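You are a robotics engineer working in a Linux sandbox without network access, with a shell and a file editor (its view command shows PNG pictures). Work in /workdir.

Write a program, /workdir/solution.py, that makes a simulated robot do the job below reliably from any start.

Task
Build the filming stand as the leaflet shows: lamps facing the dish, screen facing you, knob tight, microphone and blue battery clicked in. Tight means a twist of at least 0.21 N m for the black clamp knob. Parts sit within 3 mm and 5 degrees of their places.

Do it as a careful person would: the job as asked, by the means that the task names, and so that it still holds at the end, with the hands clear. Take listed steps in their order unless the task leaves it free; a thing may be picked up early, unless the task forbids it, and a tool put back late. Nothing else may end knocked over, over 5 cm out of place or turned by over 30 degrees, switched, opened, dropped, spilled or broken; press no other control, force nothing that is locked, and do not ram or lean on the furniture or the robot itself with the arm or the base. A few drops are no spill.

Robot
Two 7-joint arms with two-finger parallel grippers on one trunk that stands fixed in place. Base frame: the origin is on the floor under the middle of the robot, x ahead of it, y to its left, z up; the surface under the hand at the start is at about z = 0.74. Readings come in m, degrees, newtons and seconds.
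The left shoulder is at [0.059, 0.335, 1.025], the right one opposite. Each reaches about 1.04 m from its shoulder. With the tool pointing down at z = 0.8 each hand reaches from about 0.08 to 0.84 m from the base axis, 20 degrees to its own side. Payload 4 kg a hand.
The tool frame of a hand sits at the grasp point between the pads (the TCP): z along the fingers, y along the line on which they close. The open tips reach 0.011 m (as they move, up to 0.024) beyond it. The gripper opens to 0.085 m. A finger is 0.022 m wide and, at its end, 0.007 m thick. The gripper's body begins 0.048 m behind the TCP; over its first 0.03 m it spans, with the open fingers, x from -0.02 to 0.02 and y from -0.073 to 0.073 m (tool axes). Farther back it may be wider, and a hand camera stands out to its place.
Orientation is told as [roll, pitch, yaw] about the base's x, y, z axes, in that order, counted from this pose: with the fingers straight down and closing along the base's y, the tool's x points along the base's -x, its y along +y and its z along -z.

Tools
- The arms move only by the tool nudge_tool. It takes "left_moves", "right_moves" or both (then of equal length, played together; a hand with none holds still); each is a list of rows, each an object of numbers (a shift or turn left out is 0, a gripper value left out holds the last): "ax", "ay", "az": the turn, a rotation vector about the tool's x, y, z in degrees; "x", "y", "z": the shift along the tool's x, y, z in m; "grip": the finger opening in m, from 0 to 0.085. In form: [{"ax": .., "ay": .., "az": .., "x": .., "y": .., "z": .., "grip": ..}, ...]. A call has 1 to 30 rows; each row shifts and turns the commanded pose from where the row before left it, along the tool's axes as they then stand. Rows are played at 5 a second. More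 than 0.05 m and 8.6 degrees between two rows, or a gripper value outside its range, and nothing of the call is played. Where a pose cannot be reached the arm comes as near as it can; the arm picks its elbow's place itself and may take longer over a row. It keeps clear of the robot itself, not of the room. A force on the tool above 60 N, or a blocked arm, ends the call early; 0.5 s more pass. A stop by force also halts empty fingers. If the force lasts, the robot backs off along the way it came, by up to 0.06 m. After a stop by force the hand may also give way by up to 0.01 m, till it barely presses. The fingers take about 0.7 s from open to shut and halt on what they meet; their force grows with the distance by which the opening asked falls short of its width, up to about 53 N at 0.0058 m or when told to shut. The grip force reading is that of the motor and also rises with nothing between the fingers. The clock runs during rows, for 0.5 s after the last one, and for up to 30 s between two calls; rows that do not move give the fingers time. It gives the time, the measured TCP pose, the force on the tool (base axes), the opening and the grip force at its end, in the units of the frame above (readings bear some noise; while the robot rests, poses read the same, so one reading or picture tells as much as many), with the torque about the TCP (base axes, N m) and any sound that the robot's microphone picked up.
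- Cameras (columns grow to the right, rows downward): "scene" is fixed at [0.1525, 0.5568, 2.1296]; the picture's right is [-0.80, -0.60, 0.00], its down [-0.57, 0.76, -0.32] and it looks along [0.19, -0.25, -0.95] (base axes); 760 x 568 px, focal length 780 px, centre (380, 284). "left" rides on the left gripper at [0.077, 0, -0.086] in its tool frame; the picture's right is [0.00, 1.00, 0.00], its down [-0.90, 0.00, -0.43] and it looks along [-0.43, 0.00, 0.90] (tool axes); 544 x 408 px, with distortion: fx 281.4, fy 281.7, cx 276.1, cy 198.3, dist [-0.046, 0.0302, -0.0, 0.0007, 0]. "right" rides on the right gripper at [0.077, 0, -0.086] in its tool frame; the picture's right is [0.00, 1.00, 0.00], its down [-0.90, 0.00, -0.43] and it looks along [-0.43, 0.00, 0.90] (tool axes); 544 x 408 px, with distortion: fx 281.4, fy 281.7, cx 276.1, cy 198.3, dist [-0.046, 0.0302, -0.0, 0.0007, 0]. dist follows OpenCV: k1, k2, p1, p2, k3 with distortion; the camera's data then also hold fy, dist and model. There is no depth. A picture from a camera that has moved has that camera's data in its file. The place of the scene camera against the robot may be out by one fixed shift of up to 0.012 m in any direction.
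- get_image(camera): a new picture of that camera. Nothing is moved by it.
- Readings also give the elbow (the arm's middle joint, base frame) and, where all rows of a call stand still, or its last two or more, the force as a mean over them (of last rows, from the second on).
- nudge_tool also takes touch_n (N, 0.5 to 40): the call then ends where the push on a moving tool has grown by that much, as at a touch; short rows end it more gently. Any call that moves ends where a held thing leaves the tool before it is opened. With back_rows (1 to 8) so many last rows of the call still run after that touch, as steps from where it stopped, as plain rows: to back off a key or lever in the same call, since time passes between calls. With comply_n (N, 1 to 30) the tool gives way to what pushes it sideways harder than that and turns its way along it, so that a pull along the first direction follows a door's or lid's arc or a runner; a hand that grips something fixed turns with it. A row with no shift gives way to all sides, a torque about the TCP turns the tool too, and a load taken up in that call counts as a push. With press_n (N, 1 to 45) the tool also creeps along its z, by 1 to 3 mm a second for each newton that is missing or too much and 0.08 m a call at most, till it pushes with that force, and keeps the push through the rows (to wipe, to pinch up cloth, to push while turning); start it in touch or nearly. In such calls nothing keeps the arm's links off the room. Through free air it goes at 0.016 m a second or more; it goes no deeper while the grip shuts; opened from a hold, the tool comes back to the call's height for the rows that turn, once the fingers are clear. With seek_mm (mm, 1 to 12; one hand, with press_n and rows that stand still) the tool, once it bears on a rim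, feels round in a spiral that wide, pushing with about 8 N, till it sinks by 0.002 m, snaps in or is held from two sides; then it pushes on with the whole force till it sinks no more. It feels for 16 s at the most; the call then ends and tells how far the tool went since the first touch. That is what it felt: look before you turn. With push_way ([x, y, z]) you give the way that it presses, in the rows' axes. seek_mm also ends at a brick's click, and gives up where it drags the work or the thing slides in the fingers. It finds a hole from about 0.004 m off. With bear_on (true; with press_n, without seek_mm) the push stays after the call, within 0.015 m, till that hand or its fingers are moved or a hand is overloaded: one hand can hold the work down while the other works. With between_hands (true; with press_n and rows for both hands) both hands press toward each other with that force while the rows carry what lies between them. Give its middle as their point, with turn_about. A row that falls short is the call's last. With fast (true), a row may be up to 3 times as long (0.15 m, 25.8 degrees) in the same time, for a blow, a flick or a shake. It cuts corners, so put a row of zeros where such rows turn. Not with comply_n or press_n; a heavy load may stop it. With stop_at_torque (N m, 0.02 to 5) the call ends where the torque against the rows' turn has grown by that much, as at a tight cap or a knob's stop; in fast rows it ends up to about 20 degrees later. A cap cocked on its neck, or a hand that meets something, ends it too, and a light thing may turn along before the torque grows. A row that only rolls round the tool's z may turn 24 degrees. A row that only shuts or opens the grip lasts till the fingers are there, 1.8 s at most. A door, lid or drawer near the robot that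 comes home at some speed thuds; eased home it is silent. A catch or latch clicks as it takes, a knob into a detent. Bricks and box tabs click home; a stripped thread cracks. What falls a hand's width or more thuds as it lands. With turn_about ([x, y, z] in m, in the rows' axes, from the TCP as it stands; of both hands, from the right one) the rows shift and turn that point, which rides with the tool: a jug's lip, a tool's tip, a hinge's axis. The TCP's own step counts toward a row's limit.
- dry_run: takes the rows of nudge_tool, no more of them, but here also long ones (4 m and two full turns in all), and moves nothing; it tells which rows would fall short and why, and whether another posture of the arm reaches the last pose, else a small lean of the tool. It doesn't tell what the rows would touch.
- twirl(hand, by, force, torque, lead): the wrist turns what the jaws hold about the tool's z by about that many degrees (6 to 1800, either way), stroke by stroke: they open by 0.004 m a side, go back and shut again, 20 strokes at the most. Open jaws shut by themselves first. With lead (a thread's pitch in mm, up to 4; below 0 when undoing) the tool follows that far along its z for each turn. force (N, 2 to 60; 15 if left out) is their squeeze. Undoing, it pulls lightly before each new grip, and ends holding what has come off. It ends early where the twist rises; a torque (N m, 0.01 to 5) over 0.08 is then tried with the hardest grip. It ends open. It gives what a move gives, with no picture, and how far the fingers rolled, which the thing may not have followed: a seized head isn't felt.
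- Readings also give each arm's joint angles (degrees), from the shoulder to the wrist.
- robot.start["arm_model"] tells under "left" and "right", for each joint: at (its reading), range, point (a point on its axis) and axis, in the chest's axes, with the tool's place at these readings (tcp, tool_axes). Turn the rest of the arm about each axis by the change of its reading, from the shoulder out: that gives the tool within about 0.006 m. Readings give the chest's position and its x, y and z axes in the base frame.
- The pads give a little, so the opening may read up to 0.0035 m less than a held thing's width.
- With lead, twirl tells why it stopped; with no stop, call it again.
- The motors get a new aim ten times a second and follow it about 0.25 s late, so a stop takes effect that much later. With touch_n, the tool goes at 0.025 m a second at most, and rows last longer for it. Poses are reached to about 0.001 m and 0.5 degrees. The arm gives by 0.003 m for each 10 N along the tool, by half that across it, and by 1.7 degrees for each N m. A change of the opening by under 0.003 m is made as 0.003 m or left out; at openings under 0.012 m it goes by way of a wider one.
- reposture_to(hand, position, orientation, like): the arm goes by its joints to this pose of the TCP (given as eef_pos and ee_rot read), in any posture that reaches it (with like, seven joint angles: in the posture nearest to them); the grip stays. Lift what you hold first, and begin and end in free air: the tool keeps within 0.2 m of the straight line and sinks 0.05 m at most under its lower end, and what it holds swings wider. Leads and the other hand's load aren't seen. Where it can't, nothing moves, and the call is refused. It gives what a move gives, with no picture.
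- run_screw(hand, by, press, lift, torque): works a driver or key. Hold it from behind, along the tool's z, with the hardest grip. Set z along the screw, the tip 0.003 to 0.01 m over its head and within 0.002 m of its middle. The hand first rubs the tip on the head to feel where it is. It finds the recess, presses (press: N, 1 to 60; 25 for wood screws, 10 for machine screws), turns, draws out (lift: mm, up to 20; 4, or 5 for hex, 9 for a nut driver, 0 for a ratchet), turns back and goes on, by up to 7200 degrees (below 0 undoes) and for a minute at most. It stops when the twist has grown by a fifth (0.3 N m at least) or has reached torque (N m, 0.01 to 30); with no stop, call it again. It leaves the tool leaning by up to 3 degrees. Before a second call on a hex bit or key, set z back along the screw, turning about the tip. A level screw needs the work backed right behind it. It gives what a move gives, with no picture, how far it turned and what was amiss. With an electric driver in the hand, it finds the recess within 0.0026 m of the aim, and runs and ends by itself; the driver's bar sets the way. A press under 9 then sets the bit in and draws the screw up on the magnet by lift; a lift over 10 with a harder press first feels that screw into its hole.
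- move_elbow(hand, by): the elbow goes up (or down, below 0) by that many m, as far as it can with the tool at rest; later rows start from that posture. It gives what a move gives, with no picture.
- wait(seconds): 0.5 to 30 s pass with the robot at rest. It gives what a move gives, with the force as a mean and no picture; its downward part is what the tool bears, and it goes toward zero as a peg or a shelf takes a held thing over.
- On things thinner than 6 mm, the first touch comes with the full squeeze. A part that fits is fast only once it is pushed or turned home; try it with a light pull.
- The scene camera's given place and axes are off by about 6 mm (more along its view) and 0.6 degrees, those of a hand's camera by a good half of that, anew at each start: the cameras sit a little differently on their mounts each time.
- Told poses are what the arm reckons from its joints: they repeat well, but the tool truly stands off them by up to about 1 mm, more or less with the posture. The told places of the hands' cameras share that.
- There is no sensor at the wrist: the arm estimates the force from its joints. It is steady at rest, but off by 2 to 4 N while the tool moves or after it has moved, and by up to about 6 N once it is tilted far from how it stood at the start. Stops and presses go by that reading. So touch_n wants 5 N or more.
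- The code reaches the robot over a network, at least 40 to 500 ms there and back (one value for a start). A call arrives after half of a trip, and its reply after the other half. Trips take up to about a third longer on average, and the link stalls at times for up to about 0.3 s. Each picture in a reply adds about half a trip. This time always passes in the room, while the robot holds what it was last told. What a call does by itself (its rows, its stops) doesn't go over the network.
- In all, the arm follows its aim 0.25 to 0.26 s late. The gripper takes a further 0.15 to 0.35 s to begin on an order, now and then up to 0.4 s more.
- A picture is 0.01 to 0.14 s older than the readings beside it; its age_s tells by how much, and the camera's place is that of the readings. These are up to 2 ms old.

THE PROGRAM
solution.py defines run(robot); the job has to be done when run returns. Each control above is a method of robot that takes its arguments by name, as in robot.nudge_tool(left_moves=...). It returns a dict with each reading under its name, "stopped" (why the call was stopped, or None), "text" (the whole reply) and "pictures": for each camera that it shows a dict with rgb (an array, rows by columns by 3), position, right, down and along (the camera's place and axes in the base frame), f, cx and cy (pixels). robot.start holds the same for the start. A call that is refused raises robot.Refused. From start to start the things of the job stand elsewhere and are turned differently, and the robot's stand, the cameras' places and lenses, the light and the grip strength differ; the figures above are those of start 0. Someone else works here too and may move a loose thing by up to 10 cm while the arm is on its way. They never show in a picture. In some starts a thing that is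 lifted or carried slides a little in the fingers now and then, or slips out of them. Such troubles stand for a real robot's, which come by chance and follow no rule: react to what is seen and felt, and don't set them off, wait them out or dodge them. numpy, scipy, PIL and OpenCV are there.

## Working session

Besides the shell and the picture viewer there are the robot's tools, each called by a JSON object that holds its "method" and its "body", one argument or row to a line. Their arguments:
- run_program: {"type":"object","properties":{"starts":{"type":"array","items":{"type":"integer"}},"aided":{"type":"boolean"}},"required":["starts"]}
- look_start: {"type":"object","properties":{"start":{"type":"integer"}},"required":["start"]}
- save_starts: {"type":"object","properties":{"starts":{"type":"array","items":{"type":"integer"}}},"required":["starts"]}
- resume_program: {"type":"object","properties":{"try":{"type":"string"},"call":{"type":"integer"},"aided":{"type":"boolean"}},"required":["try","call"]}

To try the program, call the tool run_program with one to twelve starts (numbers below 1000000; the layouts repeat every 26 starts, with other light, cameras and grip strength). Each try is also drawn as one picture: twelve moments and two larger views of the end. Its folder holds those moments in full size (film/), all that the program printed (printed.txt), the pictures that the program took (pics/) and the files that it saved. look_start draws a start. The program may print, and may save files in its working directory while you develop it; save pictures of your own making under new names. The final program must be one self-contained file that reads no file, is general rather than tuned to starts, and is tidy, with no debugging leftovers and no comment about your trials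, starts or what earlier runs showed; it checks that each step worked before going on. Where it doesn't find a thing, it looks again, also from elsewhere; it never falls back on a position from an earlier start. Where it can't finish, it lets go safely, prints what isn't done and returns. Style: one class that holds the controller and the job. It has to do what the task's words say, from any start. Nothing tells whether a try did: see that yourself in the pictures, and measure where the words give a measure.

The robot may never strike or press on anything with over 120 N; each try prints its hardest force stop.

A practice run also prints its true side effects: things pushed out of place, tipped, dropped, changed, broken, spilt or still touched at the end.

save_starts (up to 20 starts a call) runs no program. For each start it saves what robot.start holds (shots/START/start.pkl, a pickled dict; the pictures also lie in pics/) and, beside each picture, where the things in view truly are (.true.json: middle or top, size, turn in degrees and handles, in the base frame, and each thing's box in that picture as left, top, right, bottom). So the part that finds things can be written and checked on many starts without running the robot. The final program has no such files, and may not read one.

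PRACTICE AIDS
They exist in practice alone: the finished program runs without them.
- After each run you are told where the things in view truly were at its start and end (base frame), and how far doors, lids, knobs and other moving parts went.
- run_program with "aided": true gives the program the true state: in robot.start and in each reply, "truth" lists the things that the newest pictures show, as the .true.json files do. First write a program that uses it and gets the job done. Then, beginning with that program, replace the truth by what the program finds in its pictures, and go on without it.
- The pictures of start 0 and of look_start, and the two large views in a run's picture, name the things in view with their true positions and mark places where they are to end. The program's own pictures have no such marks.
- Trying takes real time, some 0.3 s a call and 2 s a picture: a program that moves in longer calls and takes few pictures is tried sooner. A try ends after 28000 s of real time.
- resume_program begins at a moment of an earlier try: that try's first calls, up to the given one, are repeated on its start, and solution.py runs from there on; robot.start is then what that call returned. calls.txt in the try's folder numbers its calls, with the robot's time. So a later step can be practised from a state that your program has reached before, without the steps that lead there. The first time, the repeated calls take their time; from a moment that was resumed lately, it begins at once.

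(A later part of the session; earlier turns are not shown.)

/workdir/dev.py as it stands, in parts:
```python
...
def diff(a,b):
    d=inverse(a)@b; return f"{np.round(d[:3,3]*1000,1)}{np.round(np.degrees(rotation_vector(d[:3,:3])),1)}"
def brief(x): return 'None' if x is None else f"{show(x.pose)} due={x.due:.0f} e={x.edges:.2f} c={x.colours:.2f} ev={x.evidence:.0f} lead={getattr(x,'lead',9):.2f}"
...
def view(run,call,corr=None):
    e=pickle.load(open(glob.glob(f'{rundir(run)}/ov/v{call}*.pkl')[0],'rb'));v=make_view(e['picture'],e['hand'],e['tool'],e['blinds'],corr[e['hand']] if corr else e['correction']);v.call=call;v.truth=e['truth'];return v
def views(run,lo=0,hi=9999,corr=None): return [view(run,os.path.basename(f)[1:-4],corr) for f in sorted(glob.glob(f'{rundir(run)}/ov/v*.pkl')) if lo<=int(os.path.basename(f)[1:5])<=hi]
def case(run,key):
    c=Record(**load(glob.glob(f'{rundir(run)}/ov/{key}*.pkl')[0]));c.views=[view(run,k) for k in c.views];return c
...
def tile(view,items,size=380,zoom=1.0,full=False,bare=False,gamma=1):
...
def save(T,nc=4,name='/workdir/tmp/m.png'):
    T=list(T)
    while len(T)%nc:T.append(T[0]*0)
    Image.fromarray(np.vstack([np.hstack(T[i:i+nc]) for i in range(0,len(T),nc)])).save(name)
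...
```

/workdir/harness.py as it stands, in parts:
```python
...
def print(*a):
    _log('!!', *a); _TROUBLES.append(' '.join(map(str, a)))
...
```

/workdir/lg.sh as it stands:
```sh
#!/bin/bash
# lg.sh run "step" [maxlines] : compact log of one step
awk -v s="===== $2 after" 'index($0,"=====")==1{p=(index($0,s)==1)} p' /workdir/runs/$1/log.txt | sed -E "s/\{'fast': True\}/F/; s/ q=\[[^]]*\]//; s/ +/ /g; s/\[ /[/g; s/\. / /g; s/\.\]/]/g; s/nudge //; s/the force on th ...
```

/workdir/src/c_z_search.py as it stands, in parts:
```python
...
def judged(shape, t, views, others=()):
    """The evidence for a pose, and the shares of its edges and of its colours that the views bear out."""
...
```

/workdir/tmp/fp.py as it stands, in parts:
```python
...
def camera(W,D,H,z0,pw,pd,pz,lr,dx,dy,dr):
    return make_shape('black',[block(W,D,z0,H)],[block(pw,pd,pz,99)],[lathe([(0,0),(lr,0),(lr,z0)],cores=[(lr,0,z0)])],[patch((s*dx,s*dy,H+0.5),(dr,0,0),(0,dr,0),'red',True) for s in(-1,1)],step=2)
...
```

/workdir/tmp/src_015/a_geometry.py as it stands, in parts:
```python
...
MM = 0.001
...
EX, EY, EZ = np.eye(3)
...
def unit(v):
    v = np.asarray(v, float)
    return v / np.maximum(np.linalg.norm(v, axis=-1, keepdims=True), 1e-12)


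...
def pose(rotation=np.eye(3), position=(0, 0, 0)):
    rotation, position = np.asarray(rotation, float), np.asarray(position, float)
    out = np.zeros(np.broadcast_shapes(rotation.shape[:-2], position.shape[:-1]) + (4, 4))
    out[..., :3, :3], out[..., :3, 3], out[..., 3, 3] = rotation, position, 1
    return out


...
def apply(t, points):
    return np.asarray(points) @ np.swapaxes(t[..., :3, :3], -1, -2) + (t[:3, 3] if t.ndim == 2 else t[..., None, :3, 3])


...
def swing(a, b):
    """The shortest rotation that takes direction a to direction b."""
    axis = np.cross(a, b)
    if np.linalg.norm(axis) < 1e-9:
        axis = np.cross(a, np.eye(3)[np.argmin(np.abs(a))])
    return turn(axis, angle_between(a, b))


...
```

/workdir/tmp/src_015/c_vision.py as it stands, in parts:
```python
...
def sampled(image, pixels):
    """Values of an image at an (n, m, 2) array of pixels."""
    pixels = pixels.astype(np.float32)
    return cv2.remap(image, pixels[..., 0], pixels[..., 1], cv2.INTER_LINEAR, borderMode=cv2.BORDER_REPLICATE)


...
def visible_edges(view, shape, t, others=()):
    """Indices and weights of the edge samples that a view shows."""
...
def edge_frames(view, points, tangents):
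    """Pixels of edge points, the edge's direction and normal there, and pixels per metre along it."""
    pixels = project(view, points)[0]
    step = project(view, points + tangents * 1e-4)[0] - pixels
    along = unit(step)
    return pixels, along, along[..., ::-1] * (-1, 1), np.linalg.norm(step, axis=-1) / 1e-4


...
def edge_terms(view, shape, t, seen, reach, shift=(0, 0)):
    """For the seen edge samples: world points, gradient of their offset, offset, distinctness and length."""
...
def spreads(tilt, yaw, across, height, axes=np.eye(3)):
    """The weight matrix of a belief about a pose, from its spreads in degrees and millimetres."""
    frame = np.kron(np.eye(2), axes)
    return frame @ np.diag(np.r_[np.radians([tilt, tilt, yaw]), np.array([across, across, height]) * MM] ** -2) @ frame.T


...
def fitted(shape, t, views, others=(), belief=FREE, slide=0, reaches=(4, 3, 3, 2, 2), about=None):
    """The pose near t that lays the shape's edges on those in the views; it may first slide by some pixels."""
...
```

View /workdir/tmp/m.png

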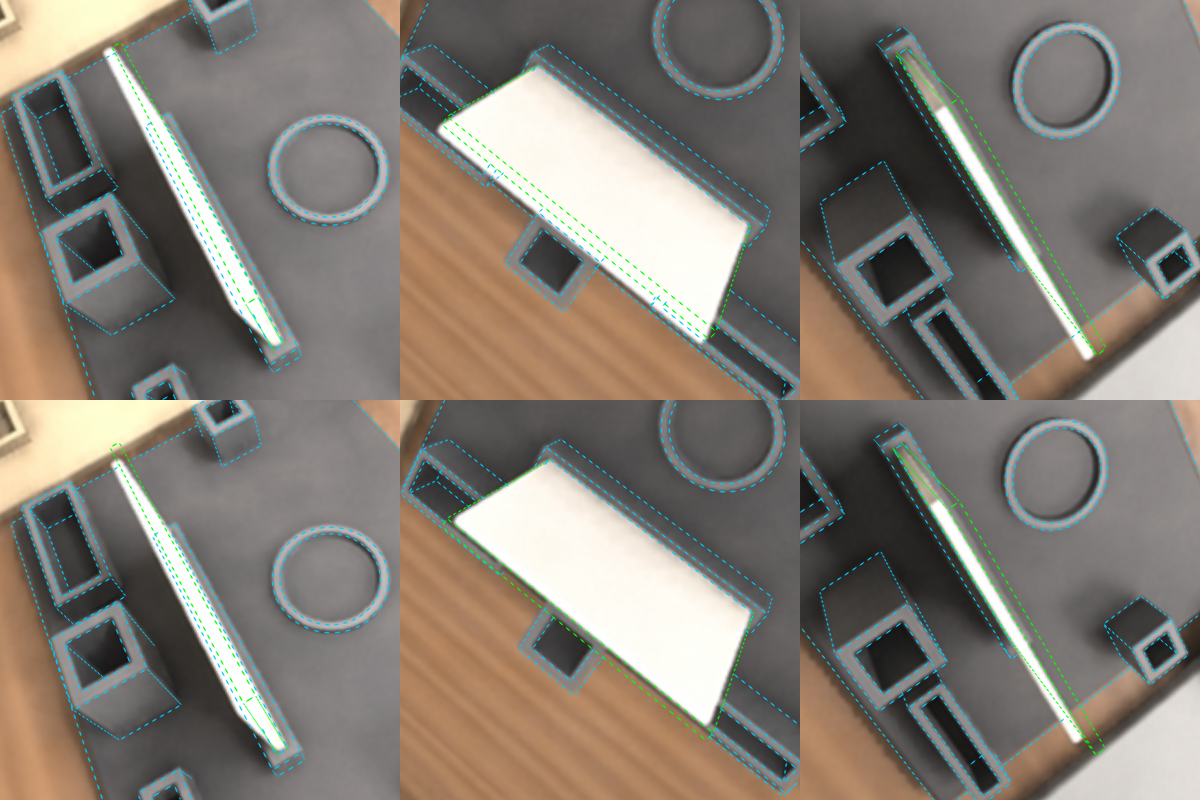

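```bash
cd /workdir && cat src/c_z_search.py
```

```text
# ---------------------------------------------------------------------------------------------
# Finding things: colours say roughly where, then many poses are tried against the pictures.
# ---------------------------------------------------------------------------------------------

def sphere_points(count):
    heights = 1 - 2 * (np.arange(count) + 0.5) / count
    return turn(EZ, 137.508 * np.arange(count)) @ EX * np.sqrt(1 - heights ** 2)[:, None] + heights[:, None] * EZ


SIGHTS = sphere_points(240).astype(np.float32)
CHANCE = np.random.default_rng(0)


def spaced(weights, count):
    total = np.cumsum(weights)
    return np.searchsorted(total, (np.arange(count) + 0.5) / count * total[-1])


def aspects(shape):
    """For each line of sight, a fixed number of the edge and skin samples that the shape shows along it."""
    if not hasattr(shape, 'aspects'):
        count, rows = 48 if shape.radius < 0.08 else 120, []
        for sight in SIGHTS:
            eye = shape.middle + max(0.3, 3 * shape.radius) * sight
            lengths = facing_weights(shape, eye) * shape.lengths * np.sqrt(1.001 - (shape.tangents @ sight) ** 2)
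            lengths[lengths > 0] *= ~shape_hides(shape, np.eye(4), eye, shape.points[lengths > 0])
            areas = np.maximum(shape.skin_normals @ sight, 0)
            areas[areas > 0] *= ~boxes_hide(shape.solids, eye, shape.skin[areas > 0])
            edges, skin = spaced(lengths, count), spaced(areas, count)
            rows.append((np.vstack([shape.points[edges], shape.skin[skin]]).T, shape.tangents[edges].T,
                         shape.skin_paints[skin], lengths.sum(), areas.sum()))
        points, tangents, paints, lengths, areas = map(np.array, zip(*rows))
        shape.aspects = Record(points=points.astype(np.float32), tangents=tangents.astype(np.float32), paints=paints,
                               lengths=lengths / lengths.mean(), areas=areas / areas.mean(), count=count)
    return shape.aspects


def lookups(view, x, y, depth):
    """Rows and columns for coordinates in the camera's frame, and whether the view shows these points."""
    x, y = x / np.maximum(depth, 1e-3), y / np.maximum(depth, 1e-3)
    square = np.minimum(x * x + y * y, 4)
    gain = 1 + square * (float(view.dist[0]) + square * float(view.dist[1]))
    column, row = [(v * gain * float(f) + float(c + 0.5)).astype(np.int32) for v, f, c in zip((x, y), view.focal, view.centre)]
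    shown = (depth > 0.02) & (column >= 0) & (column < view.size[0]) & (row >= 0) & (row < view.size[1])
    row, column = row * shown, column * shown
    return row, column, shown & (depth < view.blind_depths[row // CELL, column // CELL])


def pose_scores(shape, poses, views, blur):
    """How well each pose goes with the views, by edges (within `blur` metres) and by colours; up to about 1 each."""
    table, totals, weight = aspects(shape), np.zeros((2, len(poses))), np.full(len(poses), 0.3)
    count = table.count
    for view in views:
        local = (inverse(view.camera) @ poses).astype(np.float32)
        r, p = local[:, :3, :3], local[:, :3, 3:]
        aspect = np.argmax((-(np.swapaxes(p, 1, 2) @ r)[:, 0] - shape.middle.astype(np.float32)) @ SIGHTS.T, 1)
        x, y, depth = np.swapaxes(r @ table.points[aspect] + p, 0, 1)
        row, column, shown = lookups(view, x, y, depth)
        tx, ty, tz = np.swapaxes(r @ table.tangents[aspect], 0, 1)
        bins = np.round(np.arctan2(ty * depth[:, :count] - y[:, :count] * tz, tx * depth[:, :count] - x[:, :count] * tz)
                        * np.float32(8 / np.pi)).astype(np.int32) & 7
        spread = np.hypot(1, blur * view.focal[0] / max(np.linalg.norm(p[0]), 0.1))
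        edges = closeness(spread)[view.distances[bins, row[:, :count], column[:, :count]]]
        colours = PAINT_TABLES[table.paints[aspect], view.tones[row[:, count:], column[:, count:]]]
        totals[0] += table.lengths[aspect] * np.mean((edges - 0.3) * shown[:, :count], 1) / 0.7
        totals[1] += table.areas[aspect] * np.mean((colours - 0.5) * shown[:, count:], 1) / 0.5
        weight += shown.mean(1)
    return totals / weight.max()


def paint_map(view, paint, known=()):
    """How well each pixel goes with a paint, less what the known things, given as (shape, pose), account for."""
    explained = np.zeros(view.tones.shape, np.float32)
    for shape, t in known:
        if PAINT_TABLES[list(PAINTS).index(paint)] @ shape.tones > 1:
            row, column, shown = lookups(view, *apply(inverse(view.camera) @ t, shape.skin).T)
            cover = np.zeros(view.blind_depths.shape, np.uint8)
            cover[row[shown] // CELL, column[shown] // CELL] = 1
            cover = cv2.dilate(cover, np.ones((3, 3), np.uint8)).repeat(CELL, 0).repeat(CELL, 1)
            explained = np.maximum(explained, cover * shape.tones[view.tones])
    return PAINT_TABLES[list(PAINTS).index(paint), view.tones] * (1 - explained)


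def part_map(view, shape, known, edge):
    """The paint map for a shape, less blobs that are too wide for it and the floor before the table's edge."""
    values, eye = paint_map(view, shape.paint, known), view.camera[:3, 3]
    _, labels, stats, _ = cv2.connectedComponentsWithStats((values > 0.6).astype(np.uint8))
    sheets = stats[:, cv2.CC_STAT_AREA] > (2.2 * shape.radius * view.focal[0] / (eye[2] - TABLE)) ** 2
    floor = (cell_rays(view) - eye) @ np.cross(EY, (edge, 0, TABLE) - eye) > 0
    return values * ~((labels > 0) & sheets[labels] | floor.repeat(CELL, 0).repeat(CELL, 1))


def colour_votes(views, maps, points):
    """The share of the views in which each point lies on a paint, given a map of it for each view."""
    total, count = np.zeros(points.shape[:-1]), np.full(points.shape[:-1], 0.7)
    for view, values in zip(views, maps):
        row, column, shown = lookups(view, *np.moveaxis(apply(inverse(view.camera), points).astype(np.float32), -1, 0))
        total += values[row, column] * shown
        count += shown
    return total / count


def grid_between(low, high, steps):
    return np.stack(np.meshgrid(*[np.arange(a, b + 1e-6, s) for a, b, s in zip(low, high, steps)], indexing='ij'), -1)


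def colour_spots(shape, views, known, low, high):
    """Places between two corners where the views agree on a spot of the shape's paint, the likeliest first."""
    step = np.clip(shape.radius / 6, 0.005, 0.012)
    grid = grid_between(low, high, (step, step, 0.011))
    votes = colour_votes(views, (part_map(view, shape, known, low[0] + 0.01) for view in views), grid) ** 2
    width = 0.4 * shape.radius / step
    field = (cv2.GaussianBlur(votes, (0, 0), width) - 0.7 * cv2.GaussianBlur(votes, (0, 0), 2.5 * width)).reshape(votes.shape)
    first = field.max()
    while field.max() > max(0.15 * first, 0.005):
        spot = grid[np.unravel_index(np.argmax(field), field.shape)]
        field[np.linalg.norm(grid[:, :, 0, :2] - spot[:2], axis=-1) < max(0.8 * shape.radius, 0.02)] = 0
        yield spot


def best_views(views, point, most):
    """Those views that show a point best."""
    def worth(view):
        probes = point + 0.012 * np.vstack([np.eye(3), -np.eye(3)])
        return lookups(view, *apply(inverse(view.camera), probes).T)[2].mean() ** 2 / np.linalg.norm(view.camera[:3, 3] - point)

    worths = np.array([worth(view) for view in views])
    return [views[k] for k in np.argsort(-worths)[:most] if worths[k] > 0]


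def pose_distances(shape, poses, t):
    """How far poses are from t, in metres at the shape's rim; what looks the same counts as the same."""
    shift = np.linalg.norm(apply(poses, shape.middle[None])[:, 0] - apply(t, shape.middle), axis=-1)
    traces = np.einsum('nij,kij->nk', poses[:, :3, :3], t[:3, :3] @ shape.symmetries[:, :3, :3]).max(1)
    return shift + shape.radius * np.sqrt(np.maximum(3 - traces, 0))


def best_distinct(shape, poses, scores, apart, count):
    left, chosen = np.argsort(-scores)[:40 * count], []
    while len(left) and len(chosen) < count:
        chosen.append(left[0])
        left = left[pose_distances(shape, poses[left], poses[left[0]]) > apart]
    return poses[chosen]


def scattered(shape, poses, count, size, freedom):
    """Copies of the poses, turned and shifted at random by about `size` metres along the free axes."""
    poses = np.repeat(poses, count, 0)
    changes = CHANCE.normal(size=(len(poses), 6)) * size * CHANCE.uniform(0.2, 1.2, (len(poses), 1)) @ freedom
    changes[::count] = 0
    r = Rotation.from_rotvec(changes[:, :3] * 1.3 / shape.radius).as_matrix() @ poses[:, :3, :3]
    return pose(r, apply(poses, shape.middle[None])[:, 0] + changes[:, 3:] - r @ shape.middle)


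ON_TABLE, SLIDING, ANYHOW = np.diag([0.0, 0, 1, 1, 1, 0]), np.diag([0, 0, 0.1, 1, 1, 0]), np.eye(6)


def narrowed(shape, poses, views, size, freedom, count=3):
    """The few best poses that a search with ever smaller steps reaches from the given ones."""
    for keep in (30, 22, 16, 12, 8, 6, count):
        scores = pose_scores(shape, poses, views, 0.6 * size).sum(0)
        best = best_distinct(shape, poses, scores, 0.3 * shape.radius, keep)
        poses, size = scattered(shape, best, 400 // keep, size, freedom), max(0.68 * size, 0.7 * MM)
    return best


FACES = np.array([swing(way, EZ) for way in (EZ, -EZ, EX, -EX, EY, -EY)])
QUARTER_TURNS = np.concatenate([turn(EZ, yaw) @ FACES for yaw in (0, 90, 180, 270)])


def floor_heights(known, points):
    """The height of the table, or of the board that lies on it, under each point."""
    heights = np.full(len(points), TABLE)
    for shape, t in known:
        if shape.floor:
            heights[(np.abs(apply(inverse(t), points)[:, :2]) < shape.hull.halves[0, :2]).all(1)] = TABLE + shape.floor
    return heights


def lying_poses(shape, yaw_step):
    """The different ways in which a shape lies flat at height 0, with its middle over the origin."""
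    poses = []
    for face, yaw in itertools.product(FACES, range(0, 360, yaw_step)):
        r = turn(EZ, yaw) @ face
        t = pose(r, -((shape.corners - shape.middle) @ face[2]).min() * EZ - r @ shape.middle)
        if not poses or pose_distances(shape, np.array(poses), t).min() > 0.14 * shape.radius:
            poses.append(t)
    return np.array(poses)


def swept_spots(shape, views, known, low, high):
    """Places where the shape fits best when it is tried all over whatever has its paint."""
    step, lying = max(0.22 * shape.radius, 0.006), lying_poses(shape, 20)
    points = grid_between(low, high, (step, step, 1)).reshape(-1, 3)
    points[:, 2] = floor_heights(known, points)
    parts = [item for item in known if not item[0].floor]
    points = points[colour_votes(views, (paint_map(view, shape.paint, parts) for view in views), points + 0.01 * EZ) > 0.3]
    tiles, scores = (points[:, :2] // 0.08) @ (1, 100), np.zeros(len(points))
    for tile in np.unique(tiles):
        here = points[tiles == tile]
        poses = shifted(lying, here[:, None]).reshape(-1, 4, 4)
        edges, colours = pose_scores(shape, poses, best_views(views, here.mean(0), 6), 0.45 * step)
        scores[tiles == tile] = (edges + np.minimum(colours, 0.5)).reshape(len(here), -1).max(1)
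    while scores.max(initial=0) > 0.3:
        spot = points[np.argmax(scores)]
        scores[np.linalg.norm(points - spot, axis=1) < 0.8 * shape.radius] = 0
        yield spot + 0.015 * EZ


def judged(shape, t, views, others=()):
    """The evidence for a pose, and the shares of its edges and of its colours that the views bear out."""
    due, found = edge_match(shape, t, views, others)
    shown = matching = 0
    for view in views:
        eye = view.camera[:3, 3]
        points = apply(t, shape.skin)
        areas = np.sum(unit(eye - points) * (shape.skin_normals @ t[:3, :3].T), 1)
        row, column, seen = lookups(view, *apply(inverse(view.camera), points).T)
        index = np.nonzero(seen & (areas > 0))[0]
        index = index[::len(index) // 250 + 1]
        index = index[~hidden(view, points[index], others) & ~boxes_hide(placed(shape.solids, t), eye, points[index])]
        shown += areas[index].sum()
        matching += areas[index] @ PAINT_TABLES[shape.skin_paints[index], view.tones[row[index], column[index]]]
    edges, colours = found / (due + 20), matching / (shown + 1)
    return Record(pose=t, due=due, edges=edges, colours=colours, evidence=(found - 0.25 * due) * colours)


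def is_plausible(found):
    return found.due > 60 and found.edges > 0.36 and found.colours > 0.45


def is_certain(found):
    return found.due > 300 and found.edges > 0.54 and found.colours > 0.6


def is_settled(found):
    return is_certain(found) and found.lead > 0.25


def fits_from(shape, guesses, views, known, size, freedom=ANYHOW, belief=FREE):
    """The judged poses that the search and the fit reach from the guesses."""
    return [judged(shape, fitted(shape, t, views, known, belief), views, known) for t in narrowed(shape, guesses, views, size, freedom)]


def best_of(shape, results):
    """The result with the most evidence; its `lead` tells how far ahead of other poses it is."""
    best = max(results, key=lambda found: found.evidence)
    rivals = [found.evidence for found in results if pose_distances(shape, found.pose[None], best.pose)[0] > 0.5 * shape.radius]
    best.lead = 1 - max(rivals + [0]) / max(best.evidence, 1)
    return best


def levelled(shape, t):
    """The rotation nearest to that of t in which a shape lies flat."""
    r = (t @ shape.symmetries)[:, :3, :3]
    k, axis = np.unravel_index(np.argmax(np.abs(r[:, 2]) - 1e-4 * np.arange(len(r))[:, None]), (len(r), 3))
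    return swing(r[k, :, axis] * np.sign(r[k, 2, axis]), EZ) @ t[:3, :3]


def lean_of(shape, t):
    return angle_of(levelled(shape, t).T @ t[:3, :3])


def laid_flat(shape, found, views, known):
    """A result with the shape flat on its floor, if the views go nearly as well with that; else the result as it is."""
    r, middle = levelled(shape, found.pose), apply(found.pose, shape.middle)
    flat = pose(r, middle - r @ shape.middle)
    rise = floor_heights(known, middle[None])[0] - apply(flat, shape.corners)[:, 2].min()
    if lean_of(shape, found.pose) > 8 or abs(rise) > 0.005:
        return found
    level = judged(shape, fitted(shape, shifted(flat, rise * EZ), views, known, STANDING), views, known)
    return Record(**{**vars(found), **vars(level)}) if level.evidence > 0.88 * found.evidence - 3 else found


def fit_at(shape, spot, views, known):
    """The best pose round a spot: lying flat, leaning, or one of these the other way round."""
    floors = np.unique(floor_heights(known, spot + 0.7 * shape.radius * FACES[:, 2]))
    guesses = np.concatenate([shifted(lying_poses(shape, 10), [*spot[:2], floor]) for floor in floors])
    if spot[2] > floors.max() + shape.radius:
        guesses = np.concatenate([guesses, shifted(guesses, (spot[2] - floors.max() - 0.5 * shape.radius) * EZ)])
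    size, results = 0.2 * shape.radius, []
    for spread, freedom in (([0, 0, 0.3, 1, 1, 0], ON_TABLE), ([1.6, 1.6, 0.3, 0.7, 0.7, 0.5], ANYHOW)):
        results += fits_from(shape, scattered(shape, guesses, 1500 // len(guesses) + 1, size, np.diag(spread)), views, known, size, freedom)
    best = best_of(shape, results)
    if best.edges > 0.3:
        flips = best.pose @ pose(QUARTER_TURNS, shape.middle - QUARTER_TURNS @ shape.middle)
        flips = flips[pose_distances(shape, flips, best.pose) > 0.5 * shape.radius]
        results += fits_from(shape, scattered(shape, flips, 60, size, np.diag([0.2, 0.2, 0.2, 1, 1, 1])), views, known, 0.6 * size)
    best = best_of(shape, [found for found in results if not is_buried(shape, found.pose, known)] or results)
    return laid_flat(shape, best, views, known)


def is_buried(shape, t, known):
    """Whether a pose would have the shape sunk in the table or in something else."""
    points = apply(t, shape.skin[::len(shape.skin) // 400 + 1])
    sunk = points[:, 2] < TABLE - 3 * MM
    for other, where in known:
        sunk |= boxes_hold(placed(other.hull if len(other.drums) else other.solids, where), points, MM)
        if other is shape and pose_distances(shape, where[None], t)[0] < 0.4 * shape.radius:
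            return True
    return sunk.mean() > 0.05


def search(shape, views, known, low, high):
    """The likeliest pose of a loose part between two corners, or None."""
    results = []
    for spot in itertools.chain(*[itertools.islice(spots(shape, views, known, low, high), most)
                                  for spots, most in ((colour_spots, 3), (swept_spots, 6))]):
        near = best_views(views, spot, 8)
        if len(near) > 1:
            found = fit_at(shape, spot, near, known)
            if is_plausible(found) and not is_buried(shape, found.pose, known):
                results.append(found)
                if is_certain(found):
                    break
    return max(results, key=lambda found: found.edges * found.colours * min(found.due, 400), default=None)


def search_board(shape, views, known, low, high):
    """The likeliest pose of the base or a tray between two corners, or None."""
    best, most = None, 0.68
    for spot in itertools.islice(colour_spots(shape, views, known, [*low, TABLE + 0.012], [*high, TABLE + 0.012]), 4):
        guesses = pose(turn(EZ, np.arange(0, 360, 5)), [*spot[:2], TABLE])
        poses = narrowed(shape, scattered(shape, guesses, 20, 0.25 * shape.radius, SLIDING), views, 0.15 * shape.radius, ON_TABLE)
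        edges, colours = pose_scores(shape, poses[:1], views, 0.004)[:, 0]
        if edges > most and colours > 0.1:
            best, most = poses[0], edges
        if most > 0.82:
            break
    return best


def search_leaflet(views, known, about):
    """The leaflet leans back, faces the robot and stands somewhere about a point; None if it doesn't show."""
    shape = SHAPES['leaflet']
    guesses = pose(turn(EZ, np.arange(-130, -49, 5)) @ turn(EX, -30), [*about, TABLE + MM])
    poses = narrowed(shape, scattered(shape, guesses, 200, 0.08, SLIDING), views, 0.03, ON_TABLE)
    along = pose(position=np.arange(-0.25, 0.25, 0.004)[:, None] * EX)
    poses = narrowed(shape, (poses[:, None] @ along).reshape(-1, 4, 4), views, 0.008, ON_TABLE)
    return poses[0] if pose_scores(shape, poses[:1], views, 0.006)[0, 0] > 0.35 else None


def table_edge(views, low, high):
    """How near to the robot the table's wood reaches between two corners."""
    grid = grid_between([*low, TABLE], [*high, TABLE], (0.004, 0.02, 1))[:, :, 0]
    wooden = np.mean(colour_votes(views, (paint_map(view, 'wood') for view in views), grid) > 0.5, 1) > 0.35
    return grid[np.argmax(wooden), 0, 0] if wooden.any() else high[0]


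def refitted(shape, t, views, known, belief, size, freedom, about=None):
    """A pose measured anew: the fit from where it was, unless a search `size` metres round it does clearly better."""
    near = judged(shape, fitted(shape, t, views, known, belief, 3, about=about), views, known)
    far = narrowed(shape, scattered(shape, t[None], 600, size, freedom), views, 0.5 * size, freedom, 1)[0]
    far = judged(shape, fitted(shape, far, views, known, belief, about=about), views, known)
    best = far if far.evidence > near.evidence + 0.15 * abs(near.evidence) + 5 else near
    best.moved = pose_distances(shape, best.pose[None], t)[0]
    return best


def nearest_alike(shape, t, like):
    """Of the poses in which a shape looks as it does at t, the one turned most like `like`."""
    alike = t @ shape.symmetries
    t = alike[np.argmin(angle_of(inverse(like) @ alike))]
    return t @ pose(turn(EZ, heading((inverse(t) @ like)[:, 0]))) if shape.folds == ROUND else t
```

```bash
cd /workdir && W=200 ./lg.sh 016_start56 'left lamp battery' 60 | grep -vE "^ *#.* F p" | sed -n 14,44p
```

```text
 ~ 0307_089_see_held_yellowbattery d=[0 2.8 -5.3][-1.7 0 0 ] due=323 e=0.64 c=0.93
 ~ 0307_090_see_stand_base d=[0.1 0.2 0 ][0 0 0] due=946 e=0.65 c=0.91
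 ~ 0307_091_see_stand_head d=[0.5 1 0.1][0.7 0.2 0.7] due=613 e=0.60 c=0.81
 #308 r n=3 p=[440.8 73.9 959.4] r=[0 -1 89] F=[2.6 1.1 0.7] w=30.1 
 #309 r n=6 {t8} p=[441.8 74.5 935.3] r=[0 -2 90] F=[0.2 0.2 0.8] w=30.1 
 ~ 0310_092_see_held_yellowbattery d=[0 0.5 0.6][0.1 0 0 ] due=325 e=0.63 c=0.87
 ~ 0310_093_see_stand_base d=[0 0.2 0 ][0 0 0.1] due=1142 e=0.61 c=0.90
 ~ 0310_094_see_stand_head d=[0.1 0.2 0 ][0.1 0.1 0.2] due=619 e=0.53 c=0.83
 #311 r n=2 p=[441.1 75.2 933.5] r=[0 -2 90] F=[0.2 0.3 0.9] w=30.1 
 > press_in right left lamp battery [441.2 75 907.9][-179.7 1.4 -90.2] [0.01 0 1 ] 0.0000
 #312 r n=7 {t6} p=[441.7 75.3 925.6] r=[0 -2 90] F=[2.2 1.3 1.5] w=30.1 STOP stopped in row 4 (right hand): touch; the commanded pose now lies on the row's line, as far along as t 
 #313 r n=5 {t10} p=[441.9 76.3 925.6] r=[0 -2 90] F=[1.5 1.3 0 ] w=30.1 STOP stopped in row 3 (right hand): touch; the commanded pose now lies on the row's line, as far along as t 
 < press_in cpu=0.0 0.0177
#314 r n=2 p=[441.6 75.3 925.6] r=[0 -1 90] F=[0 1.5 0.5] w=52.8 heard: thud
#315 r n=3 p=[441.3 75.4 965.9] r=[0 -1 90] F=[0.6 0.5 0.3] w=52.8 
> see_seated right yellow battery@[442.3 80.1 870.2][0.1 0.4 0 ] left lamp battery
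 #316 r n=2 p=[441.3 75.4 965.8] r=[0 -1 90] F=[0.6 0.5 0.4] w=85.1 
 ~ 0317_095_see_stand_base d=[0.1 0.1 0 ][0 0 0] due=1064 e=0.65 c=0.91
 ~ 0317_096_see_stand_head d=[0.3 0.2 0 ][0.1 0.1 0.3] due=531 e=0.59 c=0.73
 ~ 0317_097_seated_yellowbattery d=[0.1 0.1 0.1][0.2 0.3 0.2] due=129 e=0.14 c=0.00
 #319 move_ r n=0 {'by': 0.3} p=[409.2 -551.7 1068.7] r=[0 0 -90] F=[1.6 0.3 -3 ] w=85.1 right hand out of reach, approached as far as the arm can: row 1
 ~ 0325_098_seated_yellowbattery d=[0 0.1 0.7][0.5 0 0.2] due=375 e=0.31 c=0.00
!! left lamp battery: the yellow battery does not show in its seat
> free_hand left
> free_hand right
> find_again yellow battery@[442.3 80.1 870.2][0.1 0.4 0 ]
 > find_in yellow battery@[442.3 80.1 870.2][0.1 0.4 0 ] [4] [0.33 0.12] [0.64 0.28]
 < find_in cpu=1.3 found([588.7 81.4 746 ][90 0 143.9] due=292 e=0.76 c=0.93 lead=0.72)
 > look_closer yellow battery@[588.7 81.4 746 ][90 0 143.9]
 #335 move_ l n=0 {'by': 0.3} p=[554.5 115.7 847.1] r=[25 -10 -135] F=[0.4 1.2 0 ] w=85.1 left hand out of reach, approached as far as the arm can: row 1
 #338 move_ l n=0 {'by': 0.3} p=[612.2 72.1 853.8] r=[12 -10 -15] F=[0.5 1 0.2] w=85.1 left hand out of reach, approached as far as the arm can: row 1
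```

```bash
cd /workdir && cat > tmp/ov.py <<'EOF'
"""python tmp/ov.py run key key ... : overlays side by side (fit in green, start pose in 2nd row with -t)"""
import sys
from dev import *
r=sys.argv[1];keys=[k for k in sys.argv[2:] if k[0]!='-'];T=[];size=300
for k in keys:
    c=case(r,k)
    for v in c.views[:3]:
        T.append(tile(v,[(c.shape,c.pose)]+([k for k in c.known if np.linalg.norm(k[1][:3,3]-c.pose[:3,3])<0.15] if '-k' in sys.argv else []),size=size,zoom=0.7,gamma=0.7))
        if '-t' in sys.argv: T.append(tile(v,[(c.shape,c.t)],size=size,zoom=0.7,gamma=0.7))
save(T,min(len(T),4))
EOF
W=200 ./lg.sh 016_start56 'left lamp battery' 60 | sed -n 3,13p; python tmp/ov.py 016_start56 0307_089 0310_092 -t -k 2>&1 | tail -1 || true
for f in runs/01[456]*/log.txt; do awk '/> press_in/{n=$4" "$5; l=$NF} /< press_in/{printf "%s:%.0f/%.0f ", n, $NF*1000, l*1000}' $f | sed -E 's/ \[[^:]*:/:/g'; echo; done | grep . | cut -c1-330
```

```text
< plan_transfer cpu=0.6 plan(cost=1.2 right grasp([0 0 50.6][180 0 -90] w=30 c=0.8) second=None)
> plan_transfer yellow battery@[407.2 -291.3 750 ][0 0 118.3]
< plan_transfer cpu=0.2 plan(cost=1.4 right grasp([0 0 50.6][180 0 -90] w=30 c=0.8) second=None)
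> reach_round right yellow battery@[683.6 -340.1 750 ][0.7 0.7 16.4] grasp([0 0 50.6][180 0 -90] w=30 c=0.8)
 #300 r n=8 F p=[682 -340.5 831.8] r=[-1 1 106] F=[4.1 1.6 0.4] w=84.8 
 ~ 0301_088_reach_round_yellowbattery d=[0.5 0.6 0.2][0.5 0.1 0.3] due=239 e=0.62 c=0.87
 #302 r n=3 p=[682.6 -339.5 830.9] r=[0 0 107] F=[2.3 2.6 0.2] w=52.0 
 #303 r n=8 {t8} p=[682.7 -339.5 800.7] r=[-1 0 107] F=[2.1 0.9 0.8] w=52.0 
#304 r n=2 p=[682.4 -339.5 800.6] r=[-1 0 107] F=[2.3 0.9 0.8] w=30.1 
#305 r n=4 p=[683.1 -339.3 830.2] r=[-1 0 107] F=[0.9 2 -1.8] w=30.1 
> insert right left lamp battery [440.9 77.4 852.6][0.9 0.3 0.4]
reflector card:0/0 
reflector card:0/0 dish:0/0 monitor:-1/0 power bank:-1/0 left stalk:-0/0 right stalk:-1/0 left lamp:-1/0 right lamp:-1/0 left diffuser:-1/0 right diffuser:-1/0 left lamp:-2/0 right lamp:-2/0 column:-2/0 boom:-1/0 knob:8/0 
reflector card:-0/0 dish:0/0 monitor:-0/0 power bank:-1/0 left stalk:-1/0 right stalk:-1/0 left lamp:-0/0 right lamp:-0/0 left diffuser:43/0 left diffuser:42/0 left diffuser:42/0 left diffuser:-1/0 right diffuser:-1/0 
reflector card:0/0 dish:0/0 monitor:-1/0 power bank:-1/0 left stalk:0/0 right stalk:-0/0 left lamp:-1/0 right lamp:-1/0 left diffuser:17/17 right diffuser:17/17 left lamp:-1/0 right lamp:-1/0 column:-0/0 boom:-0/0 knob:6/0 microphone:2/0 
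reflector card:0/0 dish:0/0 monitor:-1/0 power bank:-1/0 left stalk:-1/0 right stalk:-0/0 
reflector card:0/0 dish:0/0 monitor:-1/0 power bank:-1/0 left stalk:-0/0 right stalk:0/0 left lamp:-0/0 right lamp:-1/0 left diffuser:17/17 right diffuser:19/17 left lamp:18/0 left lamp:-2/0 right lamp:5/0 right lamp:1/0 column:-1/0 boom:6/0 knob:7/0 microphone:2/0 
reflector card:6/0 
reflector card:-0/0 dish:0/0 monitor:-1/0 power bank:2/0 left stalk:0/0 right stalk:0/0 left lamp:-1/0 right lamp:-1/0 left diffuser:16/16 right diffuser:17/17 left lamp:-2/0 right lamp:-0/0 column:-2/0 boom:2/0 knob:7/0 microphone:1/0 
```

View /workdir/tmp/m.png

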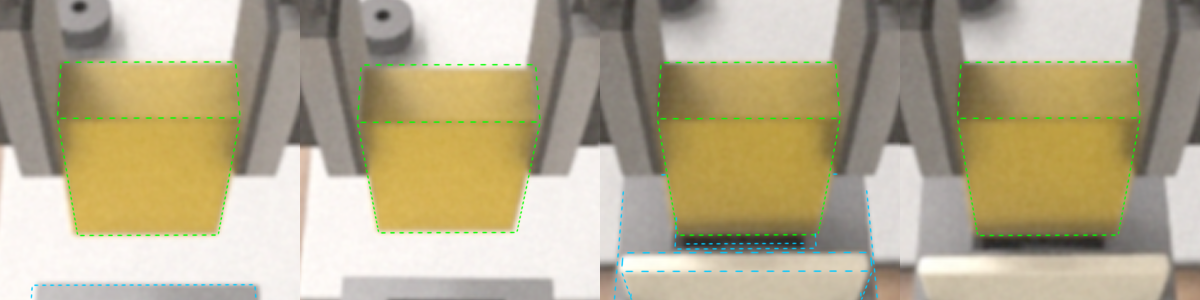

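```bash
cd /workdir && cat > tmp/bias.py <<'EOF'
from dev import *
import collections
# regress edge offsets on brightness polarity for held parts (pose free to shift across the sight only)
def polar(view,pixels,along,normal,off):
    a,b=[sampled(view.image,(pixels+(off+s)[:,None]*normal)[:,None]).mean(-1)[:,0] for s in (-1.5,1.5)]
    return (b-a)/(a+b+20)
for r in sorted(glob.glob('runs/016_start*')+glob.glob('runs/015_start*')):
    out=[]
    for f in sorted(glob.glob(r+'/ov/*see_held*.pkl')):
        c=case(r,os.path.basename(f)[:8]);v=c.views[0];k=f.split('_')[-1][:-4]
        if any(o[0]==k for o in out): continue
        t=c.t;axes=swing(EZ,unit(apply(t,c.shape.middle)-v.camera[:3,3]))
        t=fitted(c.shape,t,[v],c.known,spreads(1,1,2,0.01,axes),3)
        seen=visible_edges(v,c.shape,t,c.known);e=edge_terms(v,c.shape,t,seen,2)
        px,al,no,_=edge_frames(v,e.points,c.shape.tangents[seen[0]]@t[:3,:3].T);p=polar(v,px,al,no,e.offsets)
        A=np.c_[e.gradient@axes[:,:2]*MM,p];w=np.sqrt(e.weights)
        x=np.linalg.lstsq(A*w[:,None],e.offsets*w,rcond=None)[0]
        A=np.c_[e.gradient@axes*MM];y=np.linalg.lstsq(A*w[:,None],e.offsets*w,rcond=None)[0]
        out.append((k,x[2],y[2]))
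    if len(out)>3: print(r[5:],' '.join(f'{k[:4]} {a:.1f}/{b:.1f}' for k,a,b in out))
EOF
PYTHONPATH=. python tmp/bias.py
```

```text
Traceback (most recent call last):
  File "/workdir/tmp/bias.py", line 1, in <module>
    from dev import *
  File "/workdir/dev.py", line 2, in <module>
    for f in sorted(glob.glob('/workdir/src/*.py')): exec(compile(open(f).read(),f,'exec'))
                                                     ~~~~^^^^^^^^^^^^^^^^^^^^^^^^^^^^^^^^^^
  File "/workdir/src/a_geometry.py", line 11, in <module>
    import cv2
ModuleNotFoundError: No module named 'cv2'
```

```bash
cd /workdir && python tmp/bias.py
```

```text
015_start30 card -0.1/-0.3 dish -0.5/-0.1 moni -1.0/0.8 powe 0.1/-0.0 stal -0.2/-0.1 head 0.1/0.0 diff -0.1/0.2 yell 0.3/0.2 colu -0.2/0.1 boom -0.2/0.2 knob 0.0/-0.1
015_start31 card 0.5/2.4 dish -0.4/-0.2 moni -0.2/-0.0 powe 0.2/0.1 stal 0.5/0.1 head -0.3/0.1 diff 0.0/-1.3
016_start54 card -0.2/-0.4 dish -0.2/0.1 moni -0.8/0.3 powe 0.7/0.9 stal -0.3/0.3 head 0.0/0.1 diff -0.0/0.2 yell -0.2/0.2 colu -0.0/0.1 boom -0.1/-0.1 knob -0.0/0.1 micr -0.1/-0.4
016_start55 card -0.2/0.1 dish -0.7/-0.1 moni 0.1/0.5 powe 0.7/0.5 stal 1.2/0.3
016_start56 card -0.3/-1.0 dish -0.3/-0.0 moni -0.7/0.6 powe 0.4/0.3 stal -0.2/0.1 head -0.3/0.1 diff -0.3/-0.4 yell -0.3/0.6 colu -0.1/0.3 boom 0.1/-0.2 knob 0.1/0.2 micr -0.4/0.3
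016_start73 card 0.1/0.6 dish -0.2/-0.1 moni -0.5/0.5 powe 1.0/0.4 stal -0.5/-0.1 head -0.2/0.2 diff -0.0/-0.1 yell -0.7/1.1 colu -0.1/0.5 boom -0.0/0.1 knob 0.2/0.0 micr -0.8/-0.5
```

```bash
cd /workdir && python - <<'EOF'
from dev import *
r='016_start56';c=case(r,'0307_089');v=c.views
belief,size,freedom,about=c.args
near=judged(c.shape,fitted(c.shape,c.t,v,c.known,belief,3,about=about),v,c.known);print('near',diff(c.t,near.pose),brief(near))
print('far ',diff(c.t,c.pose),brief(judged(c.shape,c.pose,v,c.known)))
for t in (c.t,near.pose,c.pose):
    seen=visible_edges(v[0],c.shape,t,c.known);e=edge_terms(v[0],c.shape,t,seen,3)
    L=c.shape.line[seen[0]]
    print(' | '.join(f"{np.round(c.shape.lines[l].mean(0)*1000).astype(int)} {np.median(e.offsets[L==l]):.1f} s{e.strength[L==l].mean():.1f}" for l in np.unique(L)))
b=case(r,'0310_092')
save([tile(v[0],[(c.shape,t)],size=400,zoom=0.9,bare=k==0) for k,t in enumerate((c.t,near.pose,c.pose))],3)
EOF
W=200 ./lg.sh 016_start56 'right lamp battery' 90 | grep -E "~|!!|press_in|plan_tr" | cut -c1-150| head -24;  W=200 ./lg.sh 016_start56 'boom' 90 | grep -E "~|!!|press_in|plan_tr|w=" | cut -c1-130| head -16
```

```text
near [-0.1  0.5 -0.5][ 0.  -0.   0.1] [441.4  94.  908.5] [-1.1 -0.2  0.6] due=298 e=0.49 c=0.89 ev=74 lead=9.00
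far  [ 0.   2.8 -5.3][-1.7 -0.   0. ] [441.5  96.3 903.8] [-2.7 -0.2  0.5] due=323 e=0.64 c=0.93 ev=128 lead=9.00
[ 0  6 40] 1.4 s0.9 | [ 0 -6 40] -0.6 s0.7 | [ 0 -6  0] -0.2 s1.0 | [15  0 40] -1.5 s0.6 | [-15   0  40] 1.2 s0.8 | [15 -6 20] -1.1 s0.9 | [-15  -6  20] -0.2 s0.9
[ 0  6 40] 1.5 s0.9 | [ 0 -6 40] -0.5 s0.7 | [ 0 -6  0] -0.0 s1.0 | [15  0 40] -1.1 s0.7 | [15 -6 20] -0.7 s0.9 | [-15  -6  20] -0.2 s1.0
[ 0  6 40] 0.1 s0.9 | [ 0 -6 40] -0.1 s0.7 | [ 0 -6  0] 0.0 s1.0 | [15  0 40] 0.6 s0.7 | [-15   0  40] -0.5 s0.9 | [15 -6 20] 0.4 s0.9 | [-15  -6  20] -1.3 s0.9
> plan_transfer yellow battery@[588.3 81.5 746 ][90 0 143.6]
< plan_transfer cpu=0.7 plan(cost=7.2 left grasp([0 23.6 30 ][90 -90 0] w=30 c=1.3) second=grasp([0 0 -13.3][0 0 -90] w=30 c=1.1))
 ~ 0363_109_reach_round_yellowbattery d=[0.2 0 0.1][0 0 0] due=252 e=0.72 c=0.93
 ~ 0369_110_see_held_yellowbattery d=[0 -3 -3.4][1 0 0.1] due=294 e=0.66 c=0.85
 ~ 0371_111_pass_over_yellowbattery d=[1.2 5.6 6 ][0.6 -1.4 -1.2] due=174 e=0.68 c=0.63
 ~ 0380_112_see_held_yellowbattery d=[0 0.5 0.3][0.5 0.3 0.2] due=321 e=0.62 c=0.96
 ~ 0380_113_see_stand_base d=[-1.4 0.6 0 ][0 0 0.1] due=912 e=0.61 c=0.92
 ~ 0380_114_see_stand_head d=[0.2 0.8 0.1][0.6 0.2 0 ] due=654 e=0.64 c=0.94
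 ~ 0383_115_see_held_yellowbattery d=[0 0.1 0.2][0.6 0 0.1] due=262 e=0.60 c=0.96
 ~ 0383_116_see_stand_base d=[0.2 0.1 0 ][0 0 0] due=1195 e=0.60 c=0.90
 ~ 0383_117_see_stand_head d=[0.3 0.1 0.1][0.6 0.2 0.4] due=612 e=0.50 c=0.72
 > press_in right right lamp battery [441.9 -124.1 905.6][179.8 0 91.1] [0.01 0.02 -1 ] 0.0000
 < press_in cpu=0.0 0.0053
 ~ 0390_118_see_stand_base d=[0.3 0 0 ][0 0 0.1] due=1159 e=0.62 c=0.90
 ~ 0390_119_see_stand_head d=[0.3 0.5 0.1][0.4 0.3 0.3] due=671 e=0.64 c=0.82
 ~ 0390_120_seated_yellowbattery d=[0.2 0.6 0.7][-2 0.5 0 ] due=178 e=0.28 c=0.00
 ~ 0396_121_seated_yellowbattery d=[0 0 0.2][0.5 0 0.1] due=336 e=0.46 c=0.00
!! right lamp battery: the yellow battery does not show in its seat
> plan_transfer yellow battery@[433.7 -186.4 761.5][110.3 9.9 155.2]
< plan_transfer cpu=0.5 plan(cost=7.9 left grasp([0 16.5 -10.6][0 45 -90] w=30 c=2.3) second=None)
 ~ 0410_122_reach_round_yellowbattery d=[0.2 0.2 0.7][0.6 0.3 0.1] due=216 e=0.74 c=0.95
 ~ 0417_123_see_held_yellowbattery d=[0.1 0.1 0.3][0.4 0 0.2] due=224 e=0.66 c=0.87
 ~ 0417_124_see_stand_base d=[0.2 0.9 0 ][0 0 0] due=270 e=0.51 c=0.89
 ~ 0417_125_see_stand_head d=[0.2 0.1 0 ][0.2 0.1 0 ] due=304 e=0.77 c=0.95
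> plan_transfer boom@[668.4 486.3 740 ][0 0 -88.4]
< plan_transfer cpu=1.8 plan(cost=0.5 left grasp([0 -7.6 39.4][180 0 90] w=22 c=0.4) second=None)
> reach_round left boom@[668.4 486.3 740 ][0 0 -88.4] grasp([0 -7.6 39.4][180 0 90] w=22 c=0.4)
 #470 l n=10 F p=[660.8 486.7 808.9] r=[0 0 -178] F=[0.7 0.1 0.8] w=85.1 
 ~ 0471_146_reach_round_boom d=[0.2 0.7 0 ][0 0 0.1] due=1692 e=0.68 c=0.98
 #472 l n=3 p=[660.5 485.4 809.2] r=[0 0 -178] F=[0.4 0.7 0 ] w=43.5 
 #473 l n=8 {t8} p=[659.4 485.4 780 ] r=[0 0 -178] F=[0.4 0.2 0.4] w=43.5 
#474 l n=2 p=[659.4 485.3 780.3] r=[0 0 -178] F=[0.4 0.9 0.2] w=22.1 
#475 l n=4 p=[659.9 485.4 809.7] r=[0 0 -178] F=[-1.5 -1 -3.2] w=22.1 
 #476 l n=21 p=[559.7 158.8 961.6] r=[0 0 -179] F=[1.2 0.6 -1.6] w=0.0 STOP stopped in row 12 (left hand): the held thing left the
!! boom: the boom slipped out of the left hand
 #477 l n=3 p=[559.6 158.9 996.4] r=[0 0 -179] F=[0.8 0.6 -2.3] w=0.0 
 #478 l n=2 p=[559.9 159.2 996.5] r=[0 0 -179] F=[0.7 0.5 -2.3] w=85.1 
 #479 l n=4 F p=[537.7 246.7 1024.6] r=[25 5 -180] F=[0.4 0.6 0.4] w=85.1 
 #481 l n=6 F p=[501.7 272.7 1000.2] r=[0 35 120] F=[0.3 0.3 0.2] w=85.1 
 #483 l n=5 F p=[525.6 191.3 1039.8] r=[-12 5 90] F=[0.6 1.2 0.2] w=85.1 
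```

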